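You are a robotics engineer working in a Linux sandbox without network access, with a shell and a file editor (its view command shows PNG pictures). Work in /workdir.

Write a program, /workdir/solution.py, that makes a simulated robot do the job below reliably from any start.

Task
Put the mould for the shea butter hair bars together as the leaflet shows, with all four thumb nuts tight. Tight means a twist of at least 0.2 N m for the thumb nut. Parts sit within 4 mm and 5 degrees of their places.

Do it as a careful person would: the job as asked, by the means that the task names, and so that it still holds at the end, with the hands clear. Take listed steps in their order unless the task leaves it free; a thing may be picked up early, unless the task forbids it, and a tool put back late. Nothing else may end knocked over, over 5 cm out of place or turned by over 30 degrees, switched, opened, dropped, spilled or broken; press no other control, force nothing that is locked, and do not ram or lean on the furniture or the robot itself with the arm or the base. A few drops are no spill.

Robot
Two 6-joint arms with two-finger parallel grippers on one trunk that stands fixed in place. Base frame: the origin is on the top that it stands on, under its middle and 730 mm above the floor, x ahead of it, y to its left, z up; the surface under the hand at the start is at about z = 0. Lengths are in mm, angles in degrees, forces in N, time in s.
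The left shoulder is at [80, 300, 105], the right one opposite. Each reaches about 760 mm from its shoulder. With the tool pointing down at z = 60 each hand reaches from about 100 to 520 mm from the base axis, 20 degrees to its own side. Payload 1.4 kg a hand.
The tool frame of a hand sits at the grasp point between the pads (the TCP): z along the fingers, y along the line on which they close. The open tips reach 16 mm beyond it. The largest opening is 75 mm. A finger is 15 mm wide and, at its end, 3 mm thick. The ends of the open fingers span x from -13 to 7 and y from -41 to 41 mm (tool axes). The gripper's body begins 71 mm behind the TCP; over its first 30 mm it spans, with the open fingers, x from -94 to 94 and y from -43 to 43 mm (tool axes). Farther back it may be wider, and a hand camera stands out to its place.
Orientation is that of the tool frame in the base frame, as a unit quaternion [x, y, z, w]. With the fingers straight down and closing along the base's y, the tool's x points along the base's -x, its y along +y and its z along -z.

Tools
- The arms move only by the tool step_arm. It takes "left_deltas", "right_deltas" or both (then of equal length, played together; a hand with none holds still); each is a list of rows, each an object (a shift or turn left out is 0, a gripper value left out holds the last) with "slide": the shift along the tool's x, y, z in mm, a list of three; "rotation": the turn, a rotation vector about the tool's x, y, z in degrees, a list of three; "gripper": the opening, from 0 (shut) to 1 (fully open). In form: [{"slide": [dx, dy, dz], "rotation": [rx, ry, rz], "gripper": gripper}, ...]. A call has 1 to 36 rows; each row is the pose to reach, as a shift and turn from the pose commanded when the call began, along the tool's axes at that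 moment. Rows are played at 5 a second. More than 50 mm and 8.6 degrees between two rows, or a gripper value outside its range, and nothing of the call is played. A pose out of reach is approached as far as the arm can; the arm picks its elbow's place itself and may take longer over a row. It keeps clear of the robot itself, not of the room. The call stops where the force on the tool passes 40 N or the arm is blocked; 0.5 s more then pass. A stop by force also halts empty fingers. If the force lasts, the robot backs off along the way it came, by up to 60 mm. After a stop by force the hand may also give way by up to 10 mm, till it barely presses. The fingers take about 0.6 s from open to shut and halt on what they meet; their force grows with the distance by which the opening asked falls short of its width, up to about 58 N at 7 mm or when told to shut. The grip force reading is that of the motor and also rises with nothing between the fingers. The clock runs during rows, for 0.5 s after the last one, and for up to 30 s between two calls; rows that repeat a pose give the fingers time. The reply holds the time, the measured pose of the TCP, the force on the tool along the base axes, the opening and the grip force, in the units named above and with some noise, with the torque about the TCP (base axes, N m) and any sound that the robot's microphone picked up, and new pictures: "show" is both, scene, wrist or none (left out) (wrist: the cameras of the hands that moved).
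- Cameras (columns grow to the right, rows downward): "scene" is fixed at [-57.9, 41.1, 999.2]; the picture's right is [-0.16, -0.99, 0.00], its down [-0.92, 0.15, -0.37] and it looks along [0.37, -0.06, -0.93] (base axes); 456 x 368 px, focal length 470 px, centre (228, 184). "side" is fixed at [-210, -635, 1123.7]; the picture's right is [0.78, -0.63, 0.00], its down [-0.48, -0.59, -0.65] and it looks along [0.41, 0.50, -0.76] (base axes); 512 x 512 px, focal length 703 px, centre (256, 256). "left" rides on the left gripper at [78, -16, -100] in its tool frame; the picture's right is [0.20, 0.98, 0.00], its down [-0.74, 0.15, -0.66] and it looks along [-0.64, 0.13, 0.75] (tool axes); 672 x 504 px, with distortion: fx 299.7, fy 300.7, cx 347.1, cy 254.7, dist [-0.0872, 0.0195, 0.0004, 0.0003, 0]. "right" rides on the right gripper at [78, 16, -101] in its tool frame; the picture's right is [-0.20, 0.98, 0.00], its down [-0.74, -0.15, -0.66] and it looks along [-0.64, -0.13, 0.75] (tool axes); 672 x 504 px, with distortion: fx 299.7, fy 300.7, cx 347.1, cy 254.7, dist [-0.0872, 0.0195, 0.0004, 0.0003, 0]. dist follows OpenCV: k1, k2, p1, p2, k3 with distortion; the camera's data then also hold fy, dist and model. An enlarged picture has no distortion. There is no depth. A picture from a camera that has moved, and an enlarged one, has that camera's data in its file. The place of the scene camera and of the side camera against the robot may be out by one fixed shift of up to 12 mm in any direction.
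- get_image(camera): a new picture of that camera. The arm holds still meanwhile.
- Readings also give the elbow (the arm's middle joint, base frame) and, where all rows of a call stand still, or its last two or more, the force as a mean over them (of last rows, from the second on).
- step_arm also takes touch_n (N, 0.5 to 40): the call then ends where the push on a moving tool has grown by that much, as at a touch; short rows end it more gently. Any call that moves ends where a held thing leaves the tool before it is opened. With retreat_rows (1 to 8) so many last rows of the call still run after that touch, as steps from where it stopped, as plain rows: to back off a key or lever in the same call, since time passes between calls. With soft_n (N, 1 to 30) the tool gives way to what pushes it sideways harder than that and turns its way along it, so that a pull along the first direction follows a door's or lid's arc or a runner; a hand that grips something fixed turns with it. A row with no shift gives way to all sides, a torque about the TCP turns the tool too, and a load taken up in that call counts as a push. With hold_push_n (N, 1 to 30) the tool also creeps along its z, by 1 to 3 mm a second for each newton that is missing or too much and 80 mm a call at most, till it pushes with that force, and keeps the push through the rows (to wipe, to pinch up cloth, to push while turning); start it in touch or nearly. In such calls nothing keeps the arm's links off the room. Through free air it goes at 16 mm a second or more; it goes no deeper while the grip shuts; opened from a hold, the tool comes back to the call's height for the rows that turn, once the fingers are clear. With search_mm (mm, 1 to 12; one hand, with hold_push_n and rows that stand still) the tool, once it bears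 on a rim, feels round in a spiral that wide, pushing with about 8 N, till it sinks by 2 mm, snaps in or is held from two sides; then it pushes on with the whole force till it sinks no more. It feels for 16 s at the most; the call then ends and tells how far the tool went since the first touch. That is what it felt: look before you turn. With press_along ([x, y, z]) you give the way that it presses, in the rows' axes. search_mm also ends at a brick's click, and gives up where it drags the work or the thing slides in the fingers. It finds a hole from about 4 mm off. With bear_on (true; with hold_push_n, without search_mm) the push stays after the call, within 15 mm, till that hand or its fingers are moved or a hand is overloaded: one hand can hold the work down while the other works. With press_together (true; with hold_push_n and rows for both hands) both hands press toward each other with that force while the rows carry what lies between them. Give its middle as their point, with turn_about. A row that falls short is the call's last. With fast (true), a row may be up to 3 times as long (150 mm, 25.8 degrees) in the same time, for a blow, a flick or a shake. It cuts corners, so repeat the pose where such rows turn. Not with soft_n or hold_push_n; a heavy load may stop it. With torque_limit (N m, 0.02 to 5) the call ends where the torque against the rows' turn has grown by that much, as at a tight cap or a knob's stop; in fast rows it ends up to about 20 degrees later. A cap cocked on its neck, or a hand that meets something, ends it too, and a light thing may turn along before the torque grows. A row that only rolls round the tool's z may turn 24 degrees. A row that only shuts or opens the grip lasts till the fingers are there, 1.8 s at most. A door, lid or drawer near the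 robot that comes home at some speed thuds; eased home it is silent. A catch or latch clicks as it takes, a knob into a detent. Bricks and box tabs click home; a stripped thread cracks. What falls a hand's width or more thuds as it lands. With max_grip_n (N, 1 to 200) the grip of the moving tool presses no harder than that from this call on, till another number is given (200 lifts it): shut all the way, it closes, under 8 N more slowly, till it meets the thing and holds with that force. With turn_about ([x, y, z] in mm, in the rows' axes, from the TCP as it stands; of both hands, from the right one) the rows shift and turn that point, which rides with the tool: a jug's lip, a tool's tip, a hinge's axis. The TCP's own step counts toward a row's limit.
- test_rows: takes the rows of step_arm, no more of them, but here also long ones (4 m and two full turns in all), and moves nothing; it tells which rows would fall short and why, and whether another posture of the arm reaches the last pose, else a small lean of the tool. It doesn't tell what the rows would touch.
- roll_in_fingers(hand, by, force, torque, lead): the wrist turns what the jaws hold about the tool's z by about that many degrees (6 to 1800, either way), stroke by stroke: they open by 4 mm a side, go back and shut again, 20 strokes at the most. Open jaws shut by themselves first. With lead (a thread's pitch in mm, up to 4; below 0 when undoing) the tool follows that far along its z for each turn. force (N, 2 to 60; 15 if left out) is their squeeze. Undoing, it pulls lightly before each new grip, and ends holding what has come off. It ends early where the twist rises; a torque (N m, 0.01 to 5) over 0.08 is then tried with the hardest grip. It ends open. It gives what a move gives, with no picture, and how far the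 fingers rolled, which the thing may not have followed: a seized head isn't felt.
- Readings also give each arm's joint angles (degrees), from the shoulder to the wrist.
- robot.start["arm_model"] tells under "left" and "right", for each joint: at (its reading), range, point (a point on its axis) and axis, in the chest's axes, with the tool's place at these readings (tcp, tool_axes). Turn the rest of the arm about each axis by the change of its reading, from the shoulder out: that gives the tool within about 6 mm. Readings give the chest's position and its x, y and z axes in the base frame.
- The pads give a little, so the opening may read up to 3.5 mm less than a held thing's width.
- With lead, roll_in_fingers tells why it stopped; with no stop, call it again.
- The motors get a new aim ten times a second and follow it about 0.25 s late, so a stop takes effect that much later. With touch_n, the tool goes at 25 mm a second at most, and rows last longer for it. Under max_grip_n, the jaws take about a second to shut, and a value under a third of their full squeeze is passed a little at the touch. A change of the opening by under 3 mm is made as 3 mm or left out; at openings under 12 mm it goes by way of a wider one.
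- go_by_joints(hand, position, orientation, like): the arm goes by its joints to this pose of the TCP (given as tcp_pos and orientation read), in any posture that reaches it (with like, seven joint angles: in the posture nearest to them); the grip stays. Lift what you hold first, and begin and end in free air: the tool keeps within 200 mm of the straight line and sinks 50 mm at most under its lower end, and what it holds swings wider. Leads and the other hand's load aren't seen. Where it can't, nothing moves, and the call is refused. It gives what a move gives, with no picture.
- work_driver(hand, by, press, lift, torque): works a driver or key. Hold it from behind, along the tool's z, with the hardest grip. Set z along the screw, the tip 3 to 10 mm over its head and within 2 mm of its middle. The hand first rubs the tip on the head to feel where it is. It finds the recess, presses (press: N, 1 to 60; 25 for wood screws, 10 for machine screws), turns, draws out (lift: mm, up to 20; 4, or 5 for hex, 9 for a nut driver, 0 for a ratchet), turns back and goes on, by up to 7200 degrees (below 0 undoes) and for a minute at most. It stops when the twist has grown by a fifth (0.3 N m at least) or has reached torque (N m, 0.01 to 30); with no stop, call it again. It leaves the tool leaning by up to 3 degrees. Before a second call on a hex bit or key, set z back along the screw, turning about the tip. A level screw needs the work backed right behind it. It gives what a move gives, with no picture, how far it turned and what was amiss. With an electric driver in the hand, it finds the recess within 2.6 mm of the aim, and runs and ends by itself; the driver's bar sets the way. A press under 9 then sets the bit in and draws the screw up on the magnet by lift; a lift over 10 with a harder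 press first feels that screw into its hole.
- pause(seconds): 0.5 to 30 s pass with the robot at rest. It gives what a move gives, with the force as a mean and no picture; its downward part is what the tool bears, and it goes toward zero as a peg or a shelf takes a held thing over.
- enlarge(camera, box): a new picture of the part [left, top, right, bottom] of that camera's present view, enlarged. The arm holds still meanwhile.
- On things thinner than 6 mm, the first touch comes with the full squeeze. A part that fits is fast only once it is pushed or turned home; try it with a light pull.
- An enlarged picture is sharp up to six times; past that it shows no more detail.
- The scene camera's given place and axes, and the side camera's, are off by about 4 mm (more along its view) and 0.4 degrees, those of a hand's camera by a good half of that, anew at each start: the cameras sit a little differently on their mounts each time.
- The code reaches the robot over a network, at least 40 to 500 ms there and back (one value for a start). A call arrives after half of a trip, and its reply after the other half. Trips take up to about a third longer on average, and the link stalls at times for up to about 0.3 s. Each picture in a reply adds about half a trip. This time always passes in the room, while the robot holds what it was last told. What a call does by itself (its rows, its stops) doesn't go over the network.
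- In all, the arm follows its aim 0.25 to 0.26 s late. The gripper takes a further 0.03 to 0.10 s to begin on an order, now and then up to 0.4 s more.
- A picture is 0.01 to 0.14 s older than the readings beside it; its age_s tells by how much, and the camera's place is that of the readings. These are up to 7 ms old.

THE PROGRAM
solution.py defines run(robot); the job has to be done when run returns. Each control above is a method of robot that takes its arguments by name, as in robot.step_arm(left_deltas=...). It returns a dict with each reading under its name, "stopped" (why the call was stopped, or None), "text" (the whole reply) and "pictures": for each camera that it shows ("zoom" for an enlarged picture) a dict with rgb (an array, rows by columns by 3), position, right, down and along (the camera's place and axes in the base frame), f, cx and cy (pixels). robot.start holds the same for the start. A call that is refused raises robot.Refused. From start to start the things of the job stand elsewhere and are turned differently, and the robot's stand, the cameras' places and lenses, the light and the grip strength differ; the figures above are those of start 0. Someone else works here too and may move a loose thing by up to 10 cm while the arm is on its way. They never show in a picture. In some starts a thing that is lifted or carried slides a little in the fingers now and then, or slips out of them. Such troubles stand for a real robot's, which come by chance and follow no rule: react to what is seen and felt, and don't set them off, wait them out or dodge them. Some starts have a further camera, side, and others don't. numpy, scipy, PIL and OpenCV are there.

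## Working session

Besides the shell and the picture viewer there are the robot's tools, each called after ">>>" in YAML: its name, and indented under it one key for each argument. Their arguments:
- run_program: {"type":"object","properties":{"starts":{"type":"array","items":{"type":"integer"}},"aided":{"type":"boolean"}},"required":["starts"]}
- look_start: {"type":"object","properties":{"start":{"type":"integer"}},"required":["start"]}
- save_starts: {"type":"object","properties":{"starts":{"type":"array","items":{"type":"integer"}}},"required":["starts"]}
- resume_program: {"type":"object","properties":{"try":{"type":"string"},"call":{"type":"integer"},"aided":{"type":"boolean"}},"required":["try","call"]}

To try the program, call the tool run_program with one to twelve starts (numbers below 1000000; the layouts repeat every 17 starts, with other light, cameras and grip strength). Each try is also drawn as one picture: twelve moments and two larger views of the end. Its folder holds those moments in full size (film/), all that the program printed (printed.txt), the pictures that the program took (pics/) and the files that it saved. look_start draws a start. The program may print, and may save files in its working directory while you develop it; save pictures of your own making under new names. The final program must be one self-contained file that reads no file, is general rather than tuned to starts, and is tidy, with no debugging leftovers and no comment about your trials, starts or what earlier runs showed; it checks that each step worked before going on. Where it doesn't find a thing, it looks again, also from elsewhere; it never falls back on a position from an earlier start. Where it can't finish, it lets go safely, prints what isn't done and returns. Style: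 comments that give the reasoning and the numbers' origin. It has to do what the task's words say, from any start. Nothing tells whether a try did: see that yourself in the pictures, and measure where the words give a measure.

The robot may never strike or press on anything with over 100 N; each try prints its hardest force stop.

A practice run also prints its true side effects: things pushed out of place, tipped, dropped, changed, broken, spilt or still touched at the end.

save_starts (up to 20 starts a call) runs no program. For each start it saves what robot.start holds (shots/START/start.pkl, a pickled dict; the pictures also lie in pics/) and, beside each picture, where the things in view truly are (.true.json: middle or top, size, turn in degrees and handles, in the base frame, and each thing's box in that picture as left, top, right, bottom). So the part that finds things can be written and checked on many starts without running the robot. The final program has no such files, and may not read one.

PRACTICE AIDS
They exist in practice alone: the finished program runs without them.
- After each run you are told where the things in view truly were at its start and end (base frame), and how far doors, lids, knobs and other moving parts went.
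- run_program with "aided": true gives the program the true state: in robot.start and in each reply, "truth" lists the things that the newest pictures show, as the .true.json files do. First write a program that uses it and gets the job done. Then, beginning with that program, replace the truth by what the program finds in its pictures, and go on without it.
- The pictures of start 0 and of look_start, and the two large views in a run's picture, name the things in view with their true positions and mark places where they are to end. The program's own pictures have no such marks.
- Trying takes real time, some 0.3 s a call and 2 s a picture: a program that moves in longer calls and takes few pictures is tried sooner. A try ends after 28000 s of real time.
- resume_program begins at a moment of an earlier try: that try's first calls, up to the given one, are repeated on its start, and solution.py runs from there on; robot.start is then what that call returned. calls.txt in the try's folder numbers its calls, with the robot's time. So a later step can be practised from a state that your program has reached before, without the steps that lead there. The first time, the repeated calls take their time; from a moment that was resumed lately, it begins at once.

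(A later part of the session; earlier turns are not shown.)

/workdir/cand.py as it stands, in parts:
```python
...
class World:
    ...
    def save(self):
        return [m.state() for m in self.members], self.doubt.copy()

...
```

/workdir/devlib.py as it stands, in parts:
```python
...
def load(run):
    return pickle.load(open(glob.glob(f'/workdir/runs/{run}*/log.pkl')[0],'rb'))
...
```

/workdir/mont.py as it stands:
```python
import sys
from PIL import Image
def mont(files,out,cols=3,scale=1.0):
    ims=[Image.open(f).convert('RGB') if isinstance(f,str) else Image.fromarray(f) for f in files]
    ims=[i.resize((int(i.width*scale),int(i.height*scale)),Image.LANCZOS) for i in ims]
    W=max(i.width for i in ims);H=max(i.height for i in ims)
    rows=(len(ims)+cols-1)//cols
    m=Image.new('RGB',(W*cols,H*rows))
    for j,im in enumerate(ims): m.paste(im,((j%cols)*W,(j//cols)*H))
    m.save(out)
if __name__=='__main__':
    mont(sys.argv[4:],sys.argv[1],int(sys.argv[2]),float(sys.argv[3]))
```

```bash
cd /workdir; P=runs/026_start332/pics; python3 mont.py v/a.png 3 0.75 $P/068_left.png $P/079_left.png $P/084_left.png $P/087_left.png $P/090_left.png $P/094_left.png; python3 - <<'E'
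import pickle,numpy as np
L=pickle.load(open('/workdir/layouts.pkl','rb'))
for i in range(17):
    l=L[i]; ps=[(k,T[:2,3].round()) for k,T in l['parts']]
    ys=sorted(ps,key=lambda p:p[1][1]); xs=sorted(ps,key=lambda p:p[1][0])
    print(i,'ymin',ys[0],'ymax',ys[-1],'xmin',xs[0])
E
python3 - <<'E'
from PIL import Image
import glob
ims=[Image.open(f'/workdir/shots/{i}/pics/000_scene.png').resize((342,276)) for i in range(17)]
M=Image.new('RGB',(342*5,276*4))
for i,im in enumerate(ims): M.paste(im,(342*(i%5),276*(i//5)))
M.save('/workdir/v/b.png')
E
```

```text
0 ymin ('bar', array([133., -36.])) ymax ('nut', array([225., 357.])) xmin ('nut', array([92., 75.]))
1 ymin ('bar', array([132., 143.])) ymax ('nut', array([280., 618.])) xmin ('bar', array([132., 143.]))
2 ymin ('nut', array([185., 391.])) ymax ('nut', array([296., 812.])) xmin ('nut', array([ 16., 736.]))
3 ymin ('bar', array([ 121., -146.])) ymax ('nut', array([260., 183.])) xmin ('bar', array([ 121., -146.]))
4 ymin ('wall', array([431., 143.])) ymax ('nut', array([ 26., 564.])) xmin ('nut', array([ 26., 564.]))
5 ymin ('bar', array([444.,  48.])) ymax ('nut', array([400., 445.])) xmin ('nut', array([123., 216.]))
6 ymin ('wall', array([108., -11.])) ymax ('wall', array([401., 394.])) xmin ('wall', array([108., -11.]))
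7 ymin ('nut', array([ 144., -142.])) ymax ('bar', array([190., 277.])) xmin ('bar', array([ 78., 128.]))
8 ymin ('nut', array([189.,   7.])) ymax ('nut', array([343., 291.])) xmin ('bar', array([134., 106.]))
9 ymin ('wall', array([157., 422.])) ymax ('wall', array([195., 760.])) xmin ('nut', array([ 80., 508.]))
10 ymin ('nut', array([182., 107.])) ymax ('nut', array([264., 392.])) xmin ('bar', array([159., 374.]))
11 ymin ('bar', array([103.,  86.])) ymax ('nut', array([206., 432.])) xmin ('bar', array([103.,  86.]))
12 ymin ('nut', array([190., 138.])) ymax ('nut', array([170., 516.])) xmin ('nut', array([ 90., 175.]))
13 ymin ('nut', array([194., 383.])) ymax ('nut', array([307., 711.])) xmin ('bar', array([113., 459.]))
14 ymin ('nut', array([142.,  78.])) ymax ('nut', array([413., 517.])) xmin ('nut', array([-18., 172.]))
15 ymin ('wall', array([413.,  -6.])) ymax ('wall', array([406., 356.])) xmin ('nut', array([107.,  51.]))
16 ymin ('bar', array([163., 246.])) ymax ('nut', array([340., 684.])) xmin ('bar', array([ 36., 588.]))
```

View /workdir/v/a.png

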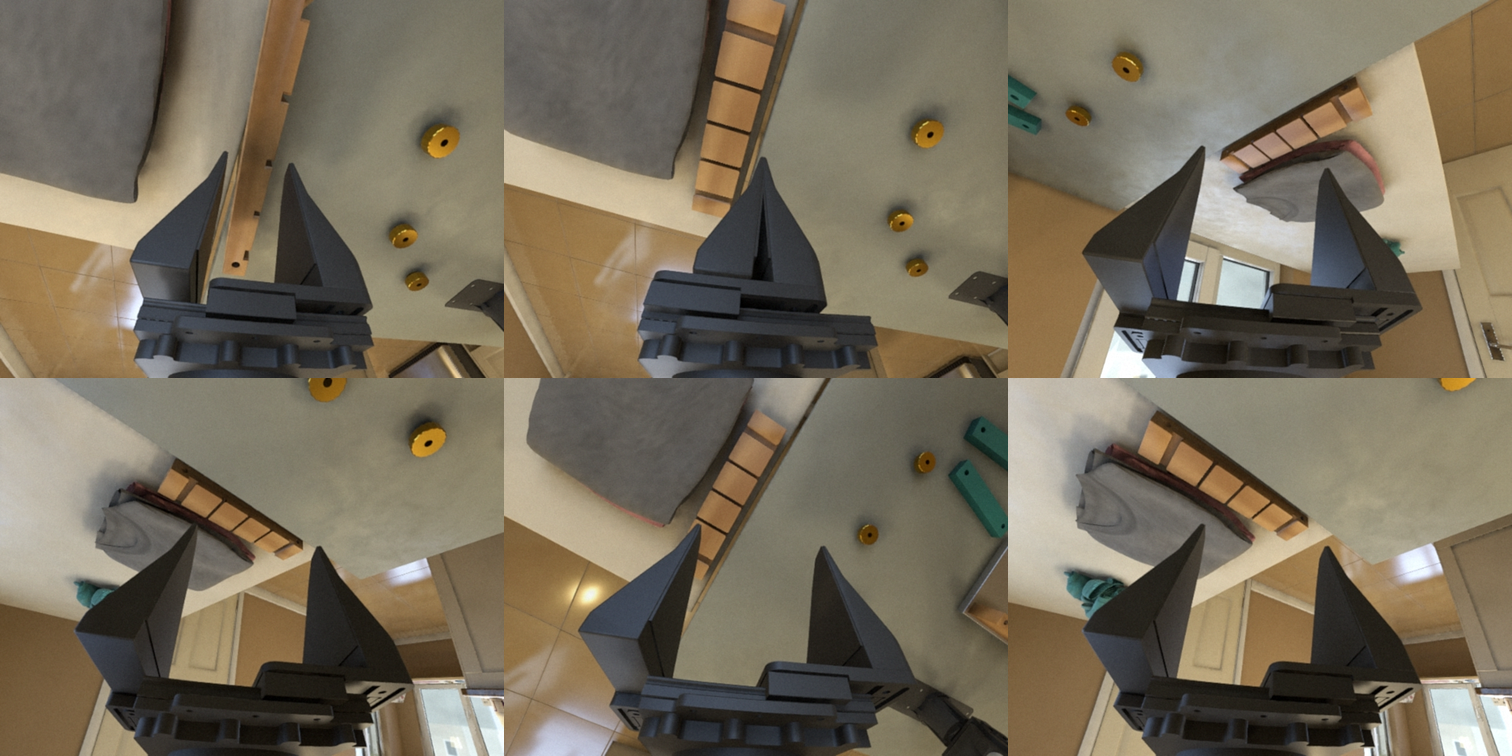

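View /workdir/v/b.png

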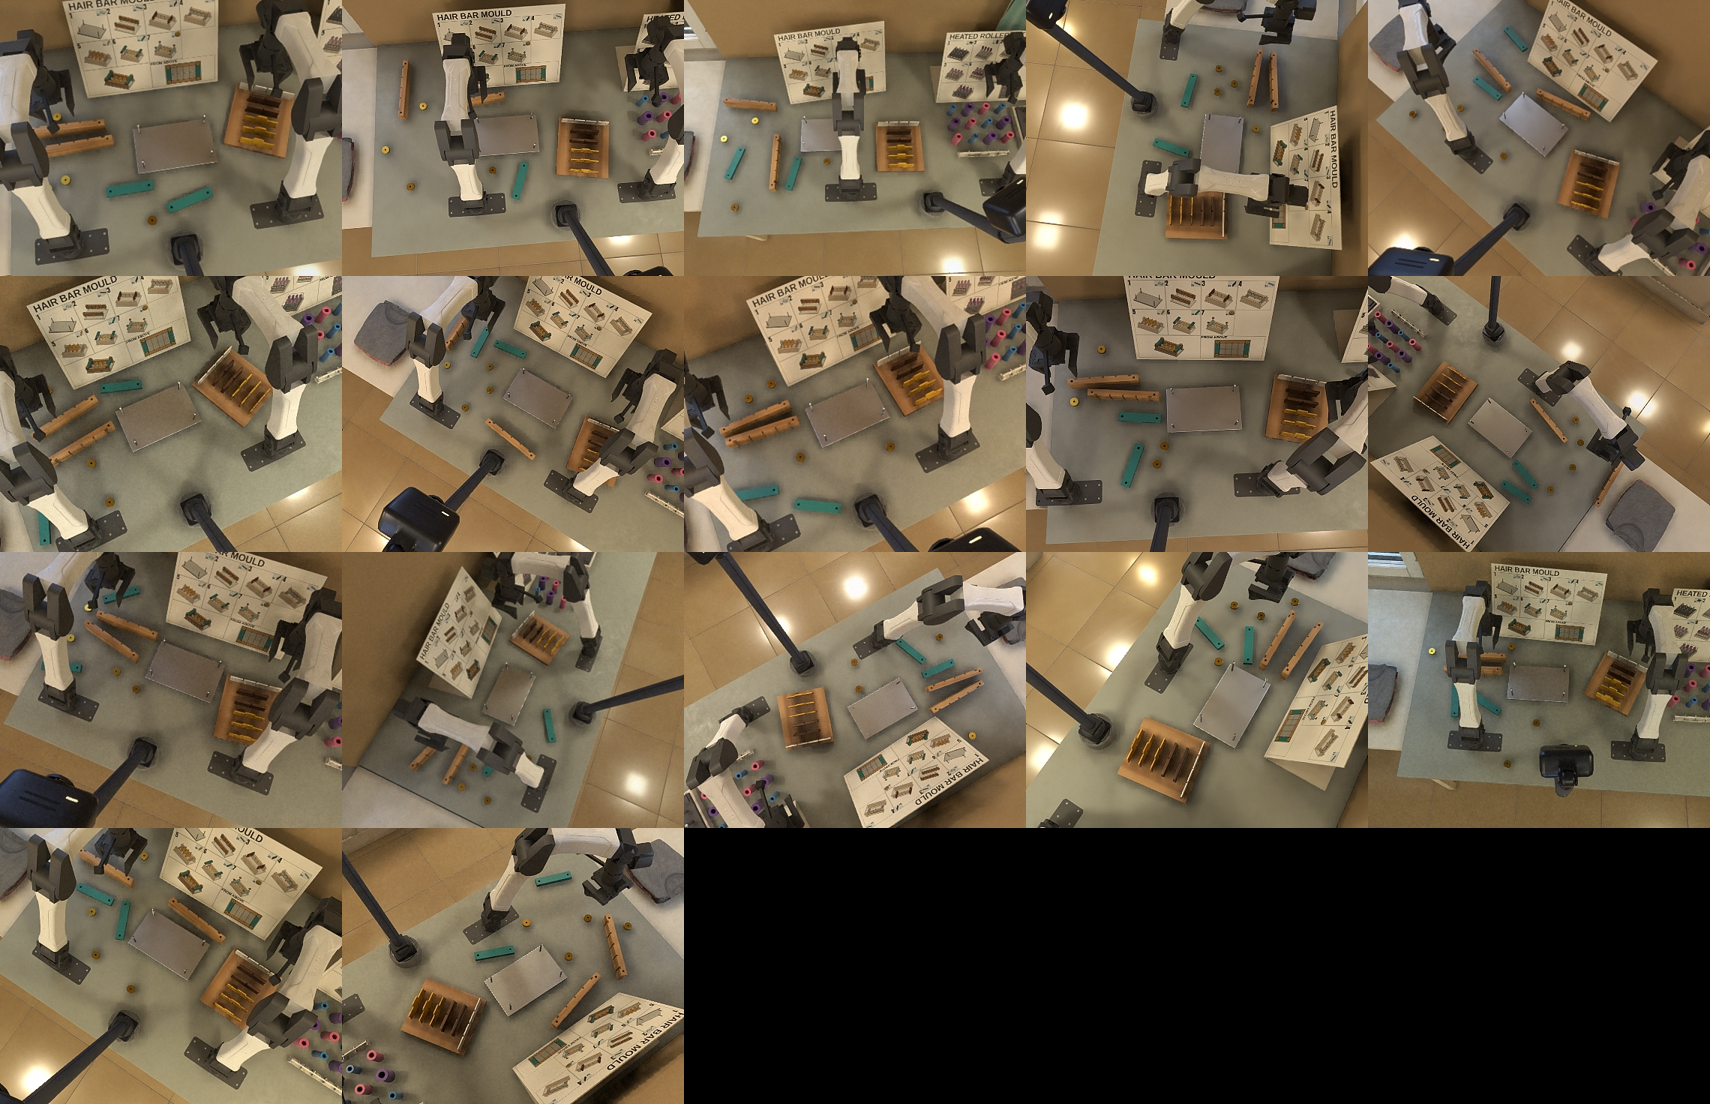

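```bash
cd /workdir; python3 - <<'E'
import json,glob,os,numpy as np
from PIL import Image
P='runs/026_start314/pics/'
fs=sorted(glob.glob(P+'*_left.json')+glob.glob(P+'*_right.json'),key=lambda f:int(os.path.basename(f).split('_')[0]))
for f in fs:
    n=int(os.path.basename(f).split('_')[0])
    if 500<n<800:
        d=json.load(open(f)); print(os.path.basename(f)[:-5],[round(x) for x in d['position']],end=' | ')
E
echo; for d in $(ls runs | cut -c1-3 | sort -u); do n=$(ls -d runs/${d}_* | wc -l); a=$(stat -c %Y runs/${d}_*/solution.py 2>/dev/null | sort | head -1); b=$(stat -c %Y runs/${d}_*/film.png 2>/dev/null| sort | tail -1); c=$(tail -qn1 runs/${d}_*/calls.txt | awk '{s+=$1; if($1>m)m=$1} END{print s, m}'); echo "$d n=$n $(date -d @$a +%H:%M) $(date -d @$b +%H:%M) calls(sum,max)=$c"; done
```

```text
502_right [407, -293, 198] | 510_right [407, -291, 196] | 517_right [408, -291, 197] | 524_right [407, -291, 195] | 532_right [407, -292, 195] | 539_right [407, -291, 194] | 547_right [408, -290, 194] | 554_right [407, -290, 193] | 561_right [408, -290, 193] | 569_right [407, -289, 192] | 588_right [372, -299, 226] | 591_right [220, -553, 237] | 593_left [260, 273, 225] | 595_left [261, 274, 137] | 597_left [261, 274, 116] | 603_left [207, -99, 241] | 606_left [204, -97, 215] | 609_left [203, -96, 215] | 612_left [204, -97, 215] | 615_left [206, -99, 206] | 619_left [322, -4, 197] | 622_left [322, -4, 198] | 626_left [214, -102, 214] | 634_left [214, -102, 212] | 641_left [214, -102, 211] | 648_left [215, -101, 211] | 656_left [214, -102, 210] | 663_left [215, -101, 210] | 670_left [215, -102, 209] | 678_left [215, -101, 208] | 685_left [214, -101, 207] | 693_left [213, -101, 207] | 703_left [202, -94, 238] | 705_right [219, -553, 237] | 707_left [438, 151, 277] | 709_left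 [468, 146, 139] | 711_left [470, 145, 122] | 716_left [471, 144, 139] | 721_left [486, 213, 302] | 724_left [360, 69, 224] | 726_right [219, -553, 237] | 728_left [433, 283, 237] | 730_left [454, 280, 134] | 732_left [455, 279, 116] | 737_left [380, 57, 226] | 740_left [387, 54, 203] | 743_left [389, 55, 199] | 747_left [388, 58, 200] | 750_left [388, 57, 200] | 753_left [389, 56, 194] | 757_left [269, 36, 202] | 763_right [380, -19, 292] | 768_left [207, 74, 243] | 770_right [220, -552, 233] | 772_left [426, 13, 239] | 774_left [432, 8, 222] | 776_left [431, 11, 202] | 782_left [381, 59, 227] | 785_left [384, 55, 205] | 788_left [384, 55, 206] | 791_left [385, 54, 199] | 795_left [289, 54, 203] | 799_left [323, 12, 301] | 
002 n=1 08:36 00:00 calls(sum,max)=19 19
003 n=1 08:39 00:00 calls(sum,max)=121 121
004 n=3 08:44 00:00 calls(sum,max)=141 47
005 n=1 08:49 00:00 calls(sum,max)=130 130
006 n=1 08:54 00:00 calls(sum,max)=158 158
007 n=6 09:30 00:00 calls(sum,max)=306 51
008 n=9 09:47 00:00 calls(sum,max)=94 14
009 n=1 09:52 00:00 calls(sum,max)=262 262
010 n=1 09:56 00:00 calls(sum,max)=302 302
011 n=1 10:03 00:00 calls(sum,max)=201 201
012 n=3 10:12 00:00 calls(sum,max)=409 148
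013 n=2 10:35 00:00 calls(sum,max)=130 66
014 n=5 10:52 00:00 calls(sum,max)=1160 476
015 n=12 11:55 00:00 calls(sum,max)=8281 8066
016 n=9 19:13 00:00 calls(sum,max)=6152 1730
017 n=10 20:39 00:00 calls(sum,max)=609 109
018 n=10 20:47 00:00 calls(sum,max)=913 110
019 n=12 21:33 00:00 calls(sum,max)=2024 233
020 n=10 22:18 00:00 calls(sum,max)=8314 942
021 n=12 23:51 00:00 calls(sum,max)=10002 972
022 n=12 01:21 00:00 calls(sum,max)=2500 317
023 n=12 01:57 00:00 calls(sum,max)=3390 561
024 n=2 02:45 00:00 calls(sum,max)=101 51
025 n=12 02:48 00:00 calls(sum,max)=10238 984
026 n=12 03:56 00:00 calls(sum,max)=9680 1124
```

```bash
cd /workdir; P=runs/026_start314/pics; python3 - <<'E'
from PIL import Image
P='/workdir/runs/026_start314/pics/'
fs=['597_left','603_left','615_left','619_left','732_left','737_left','753_left','757_left','776_left','782_left','791_left','795_left']
M=Image.new('RGB',(4*420,3*380))
for i,f in enumerate(fs):
    M.paste(Image.open(P+f+'.png').crop((265,140,475,330)).resize((420,380),Image.BICUBIC),(420*(i%4),380*(i//4)))
M.save('/workdir/v/a.png')
E
```

```text
(no output)
```

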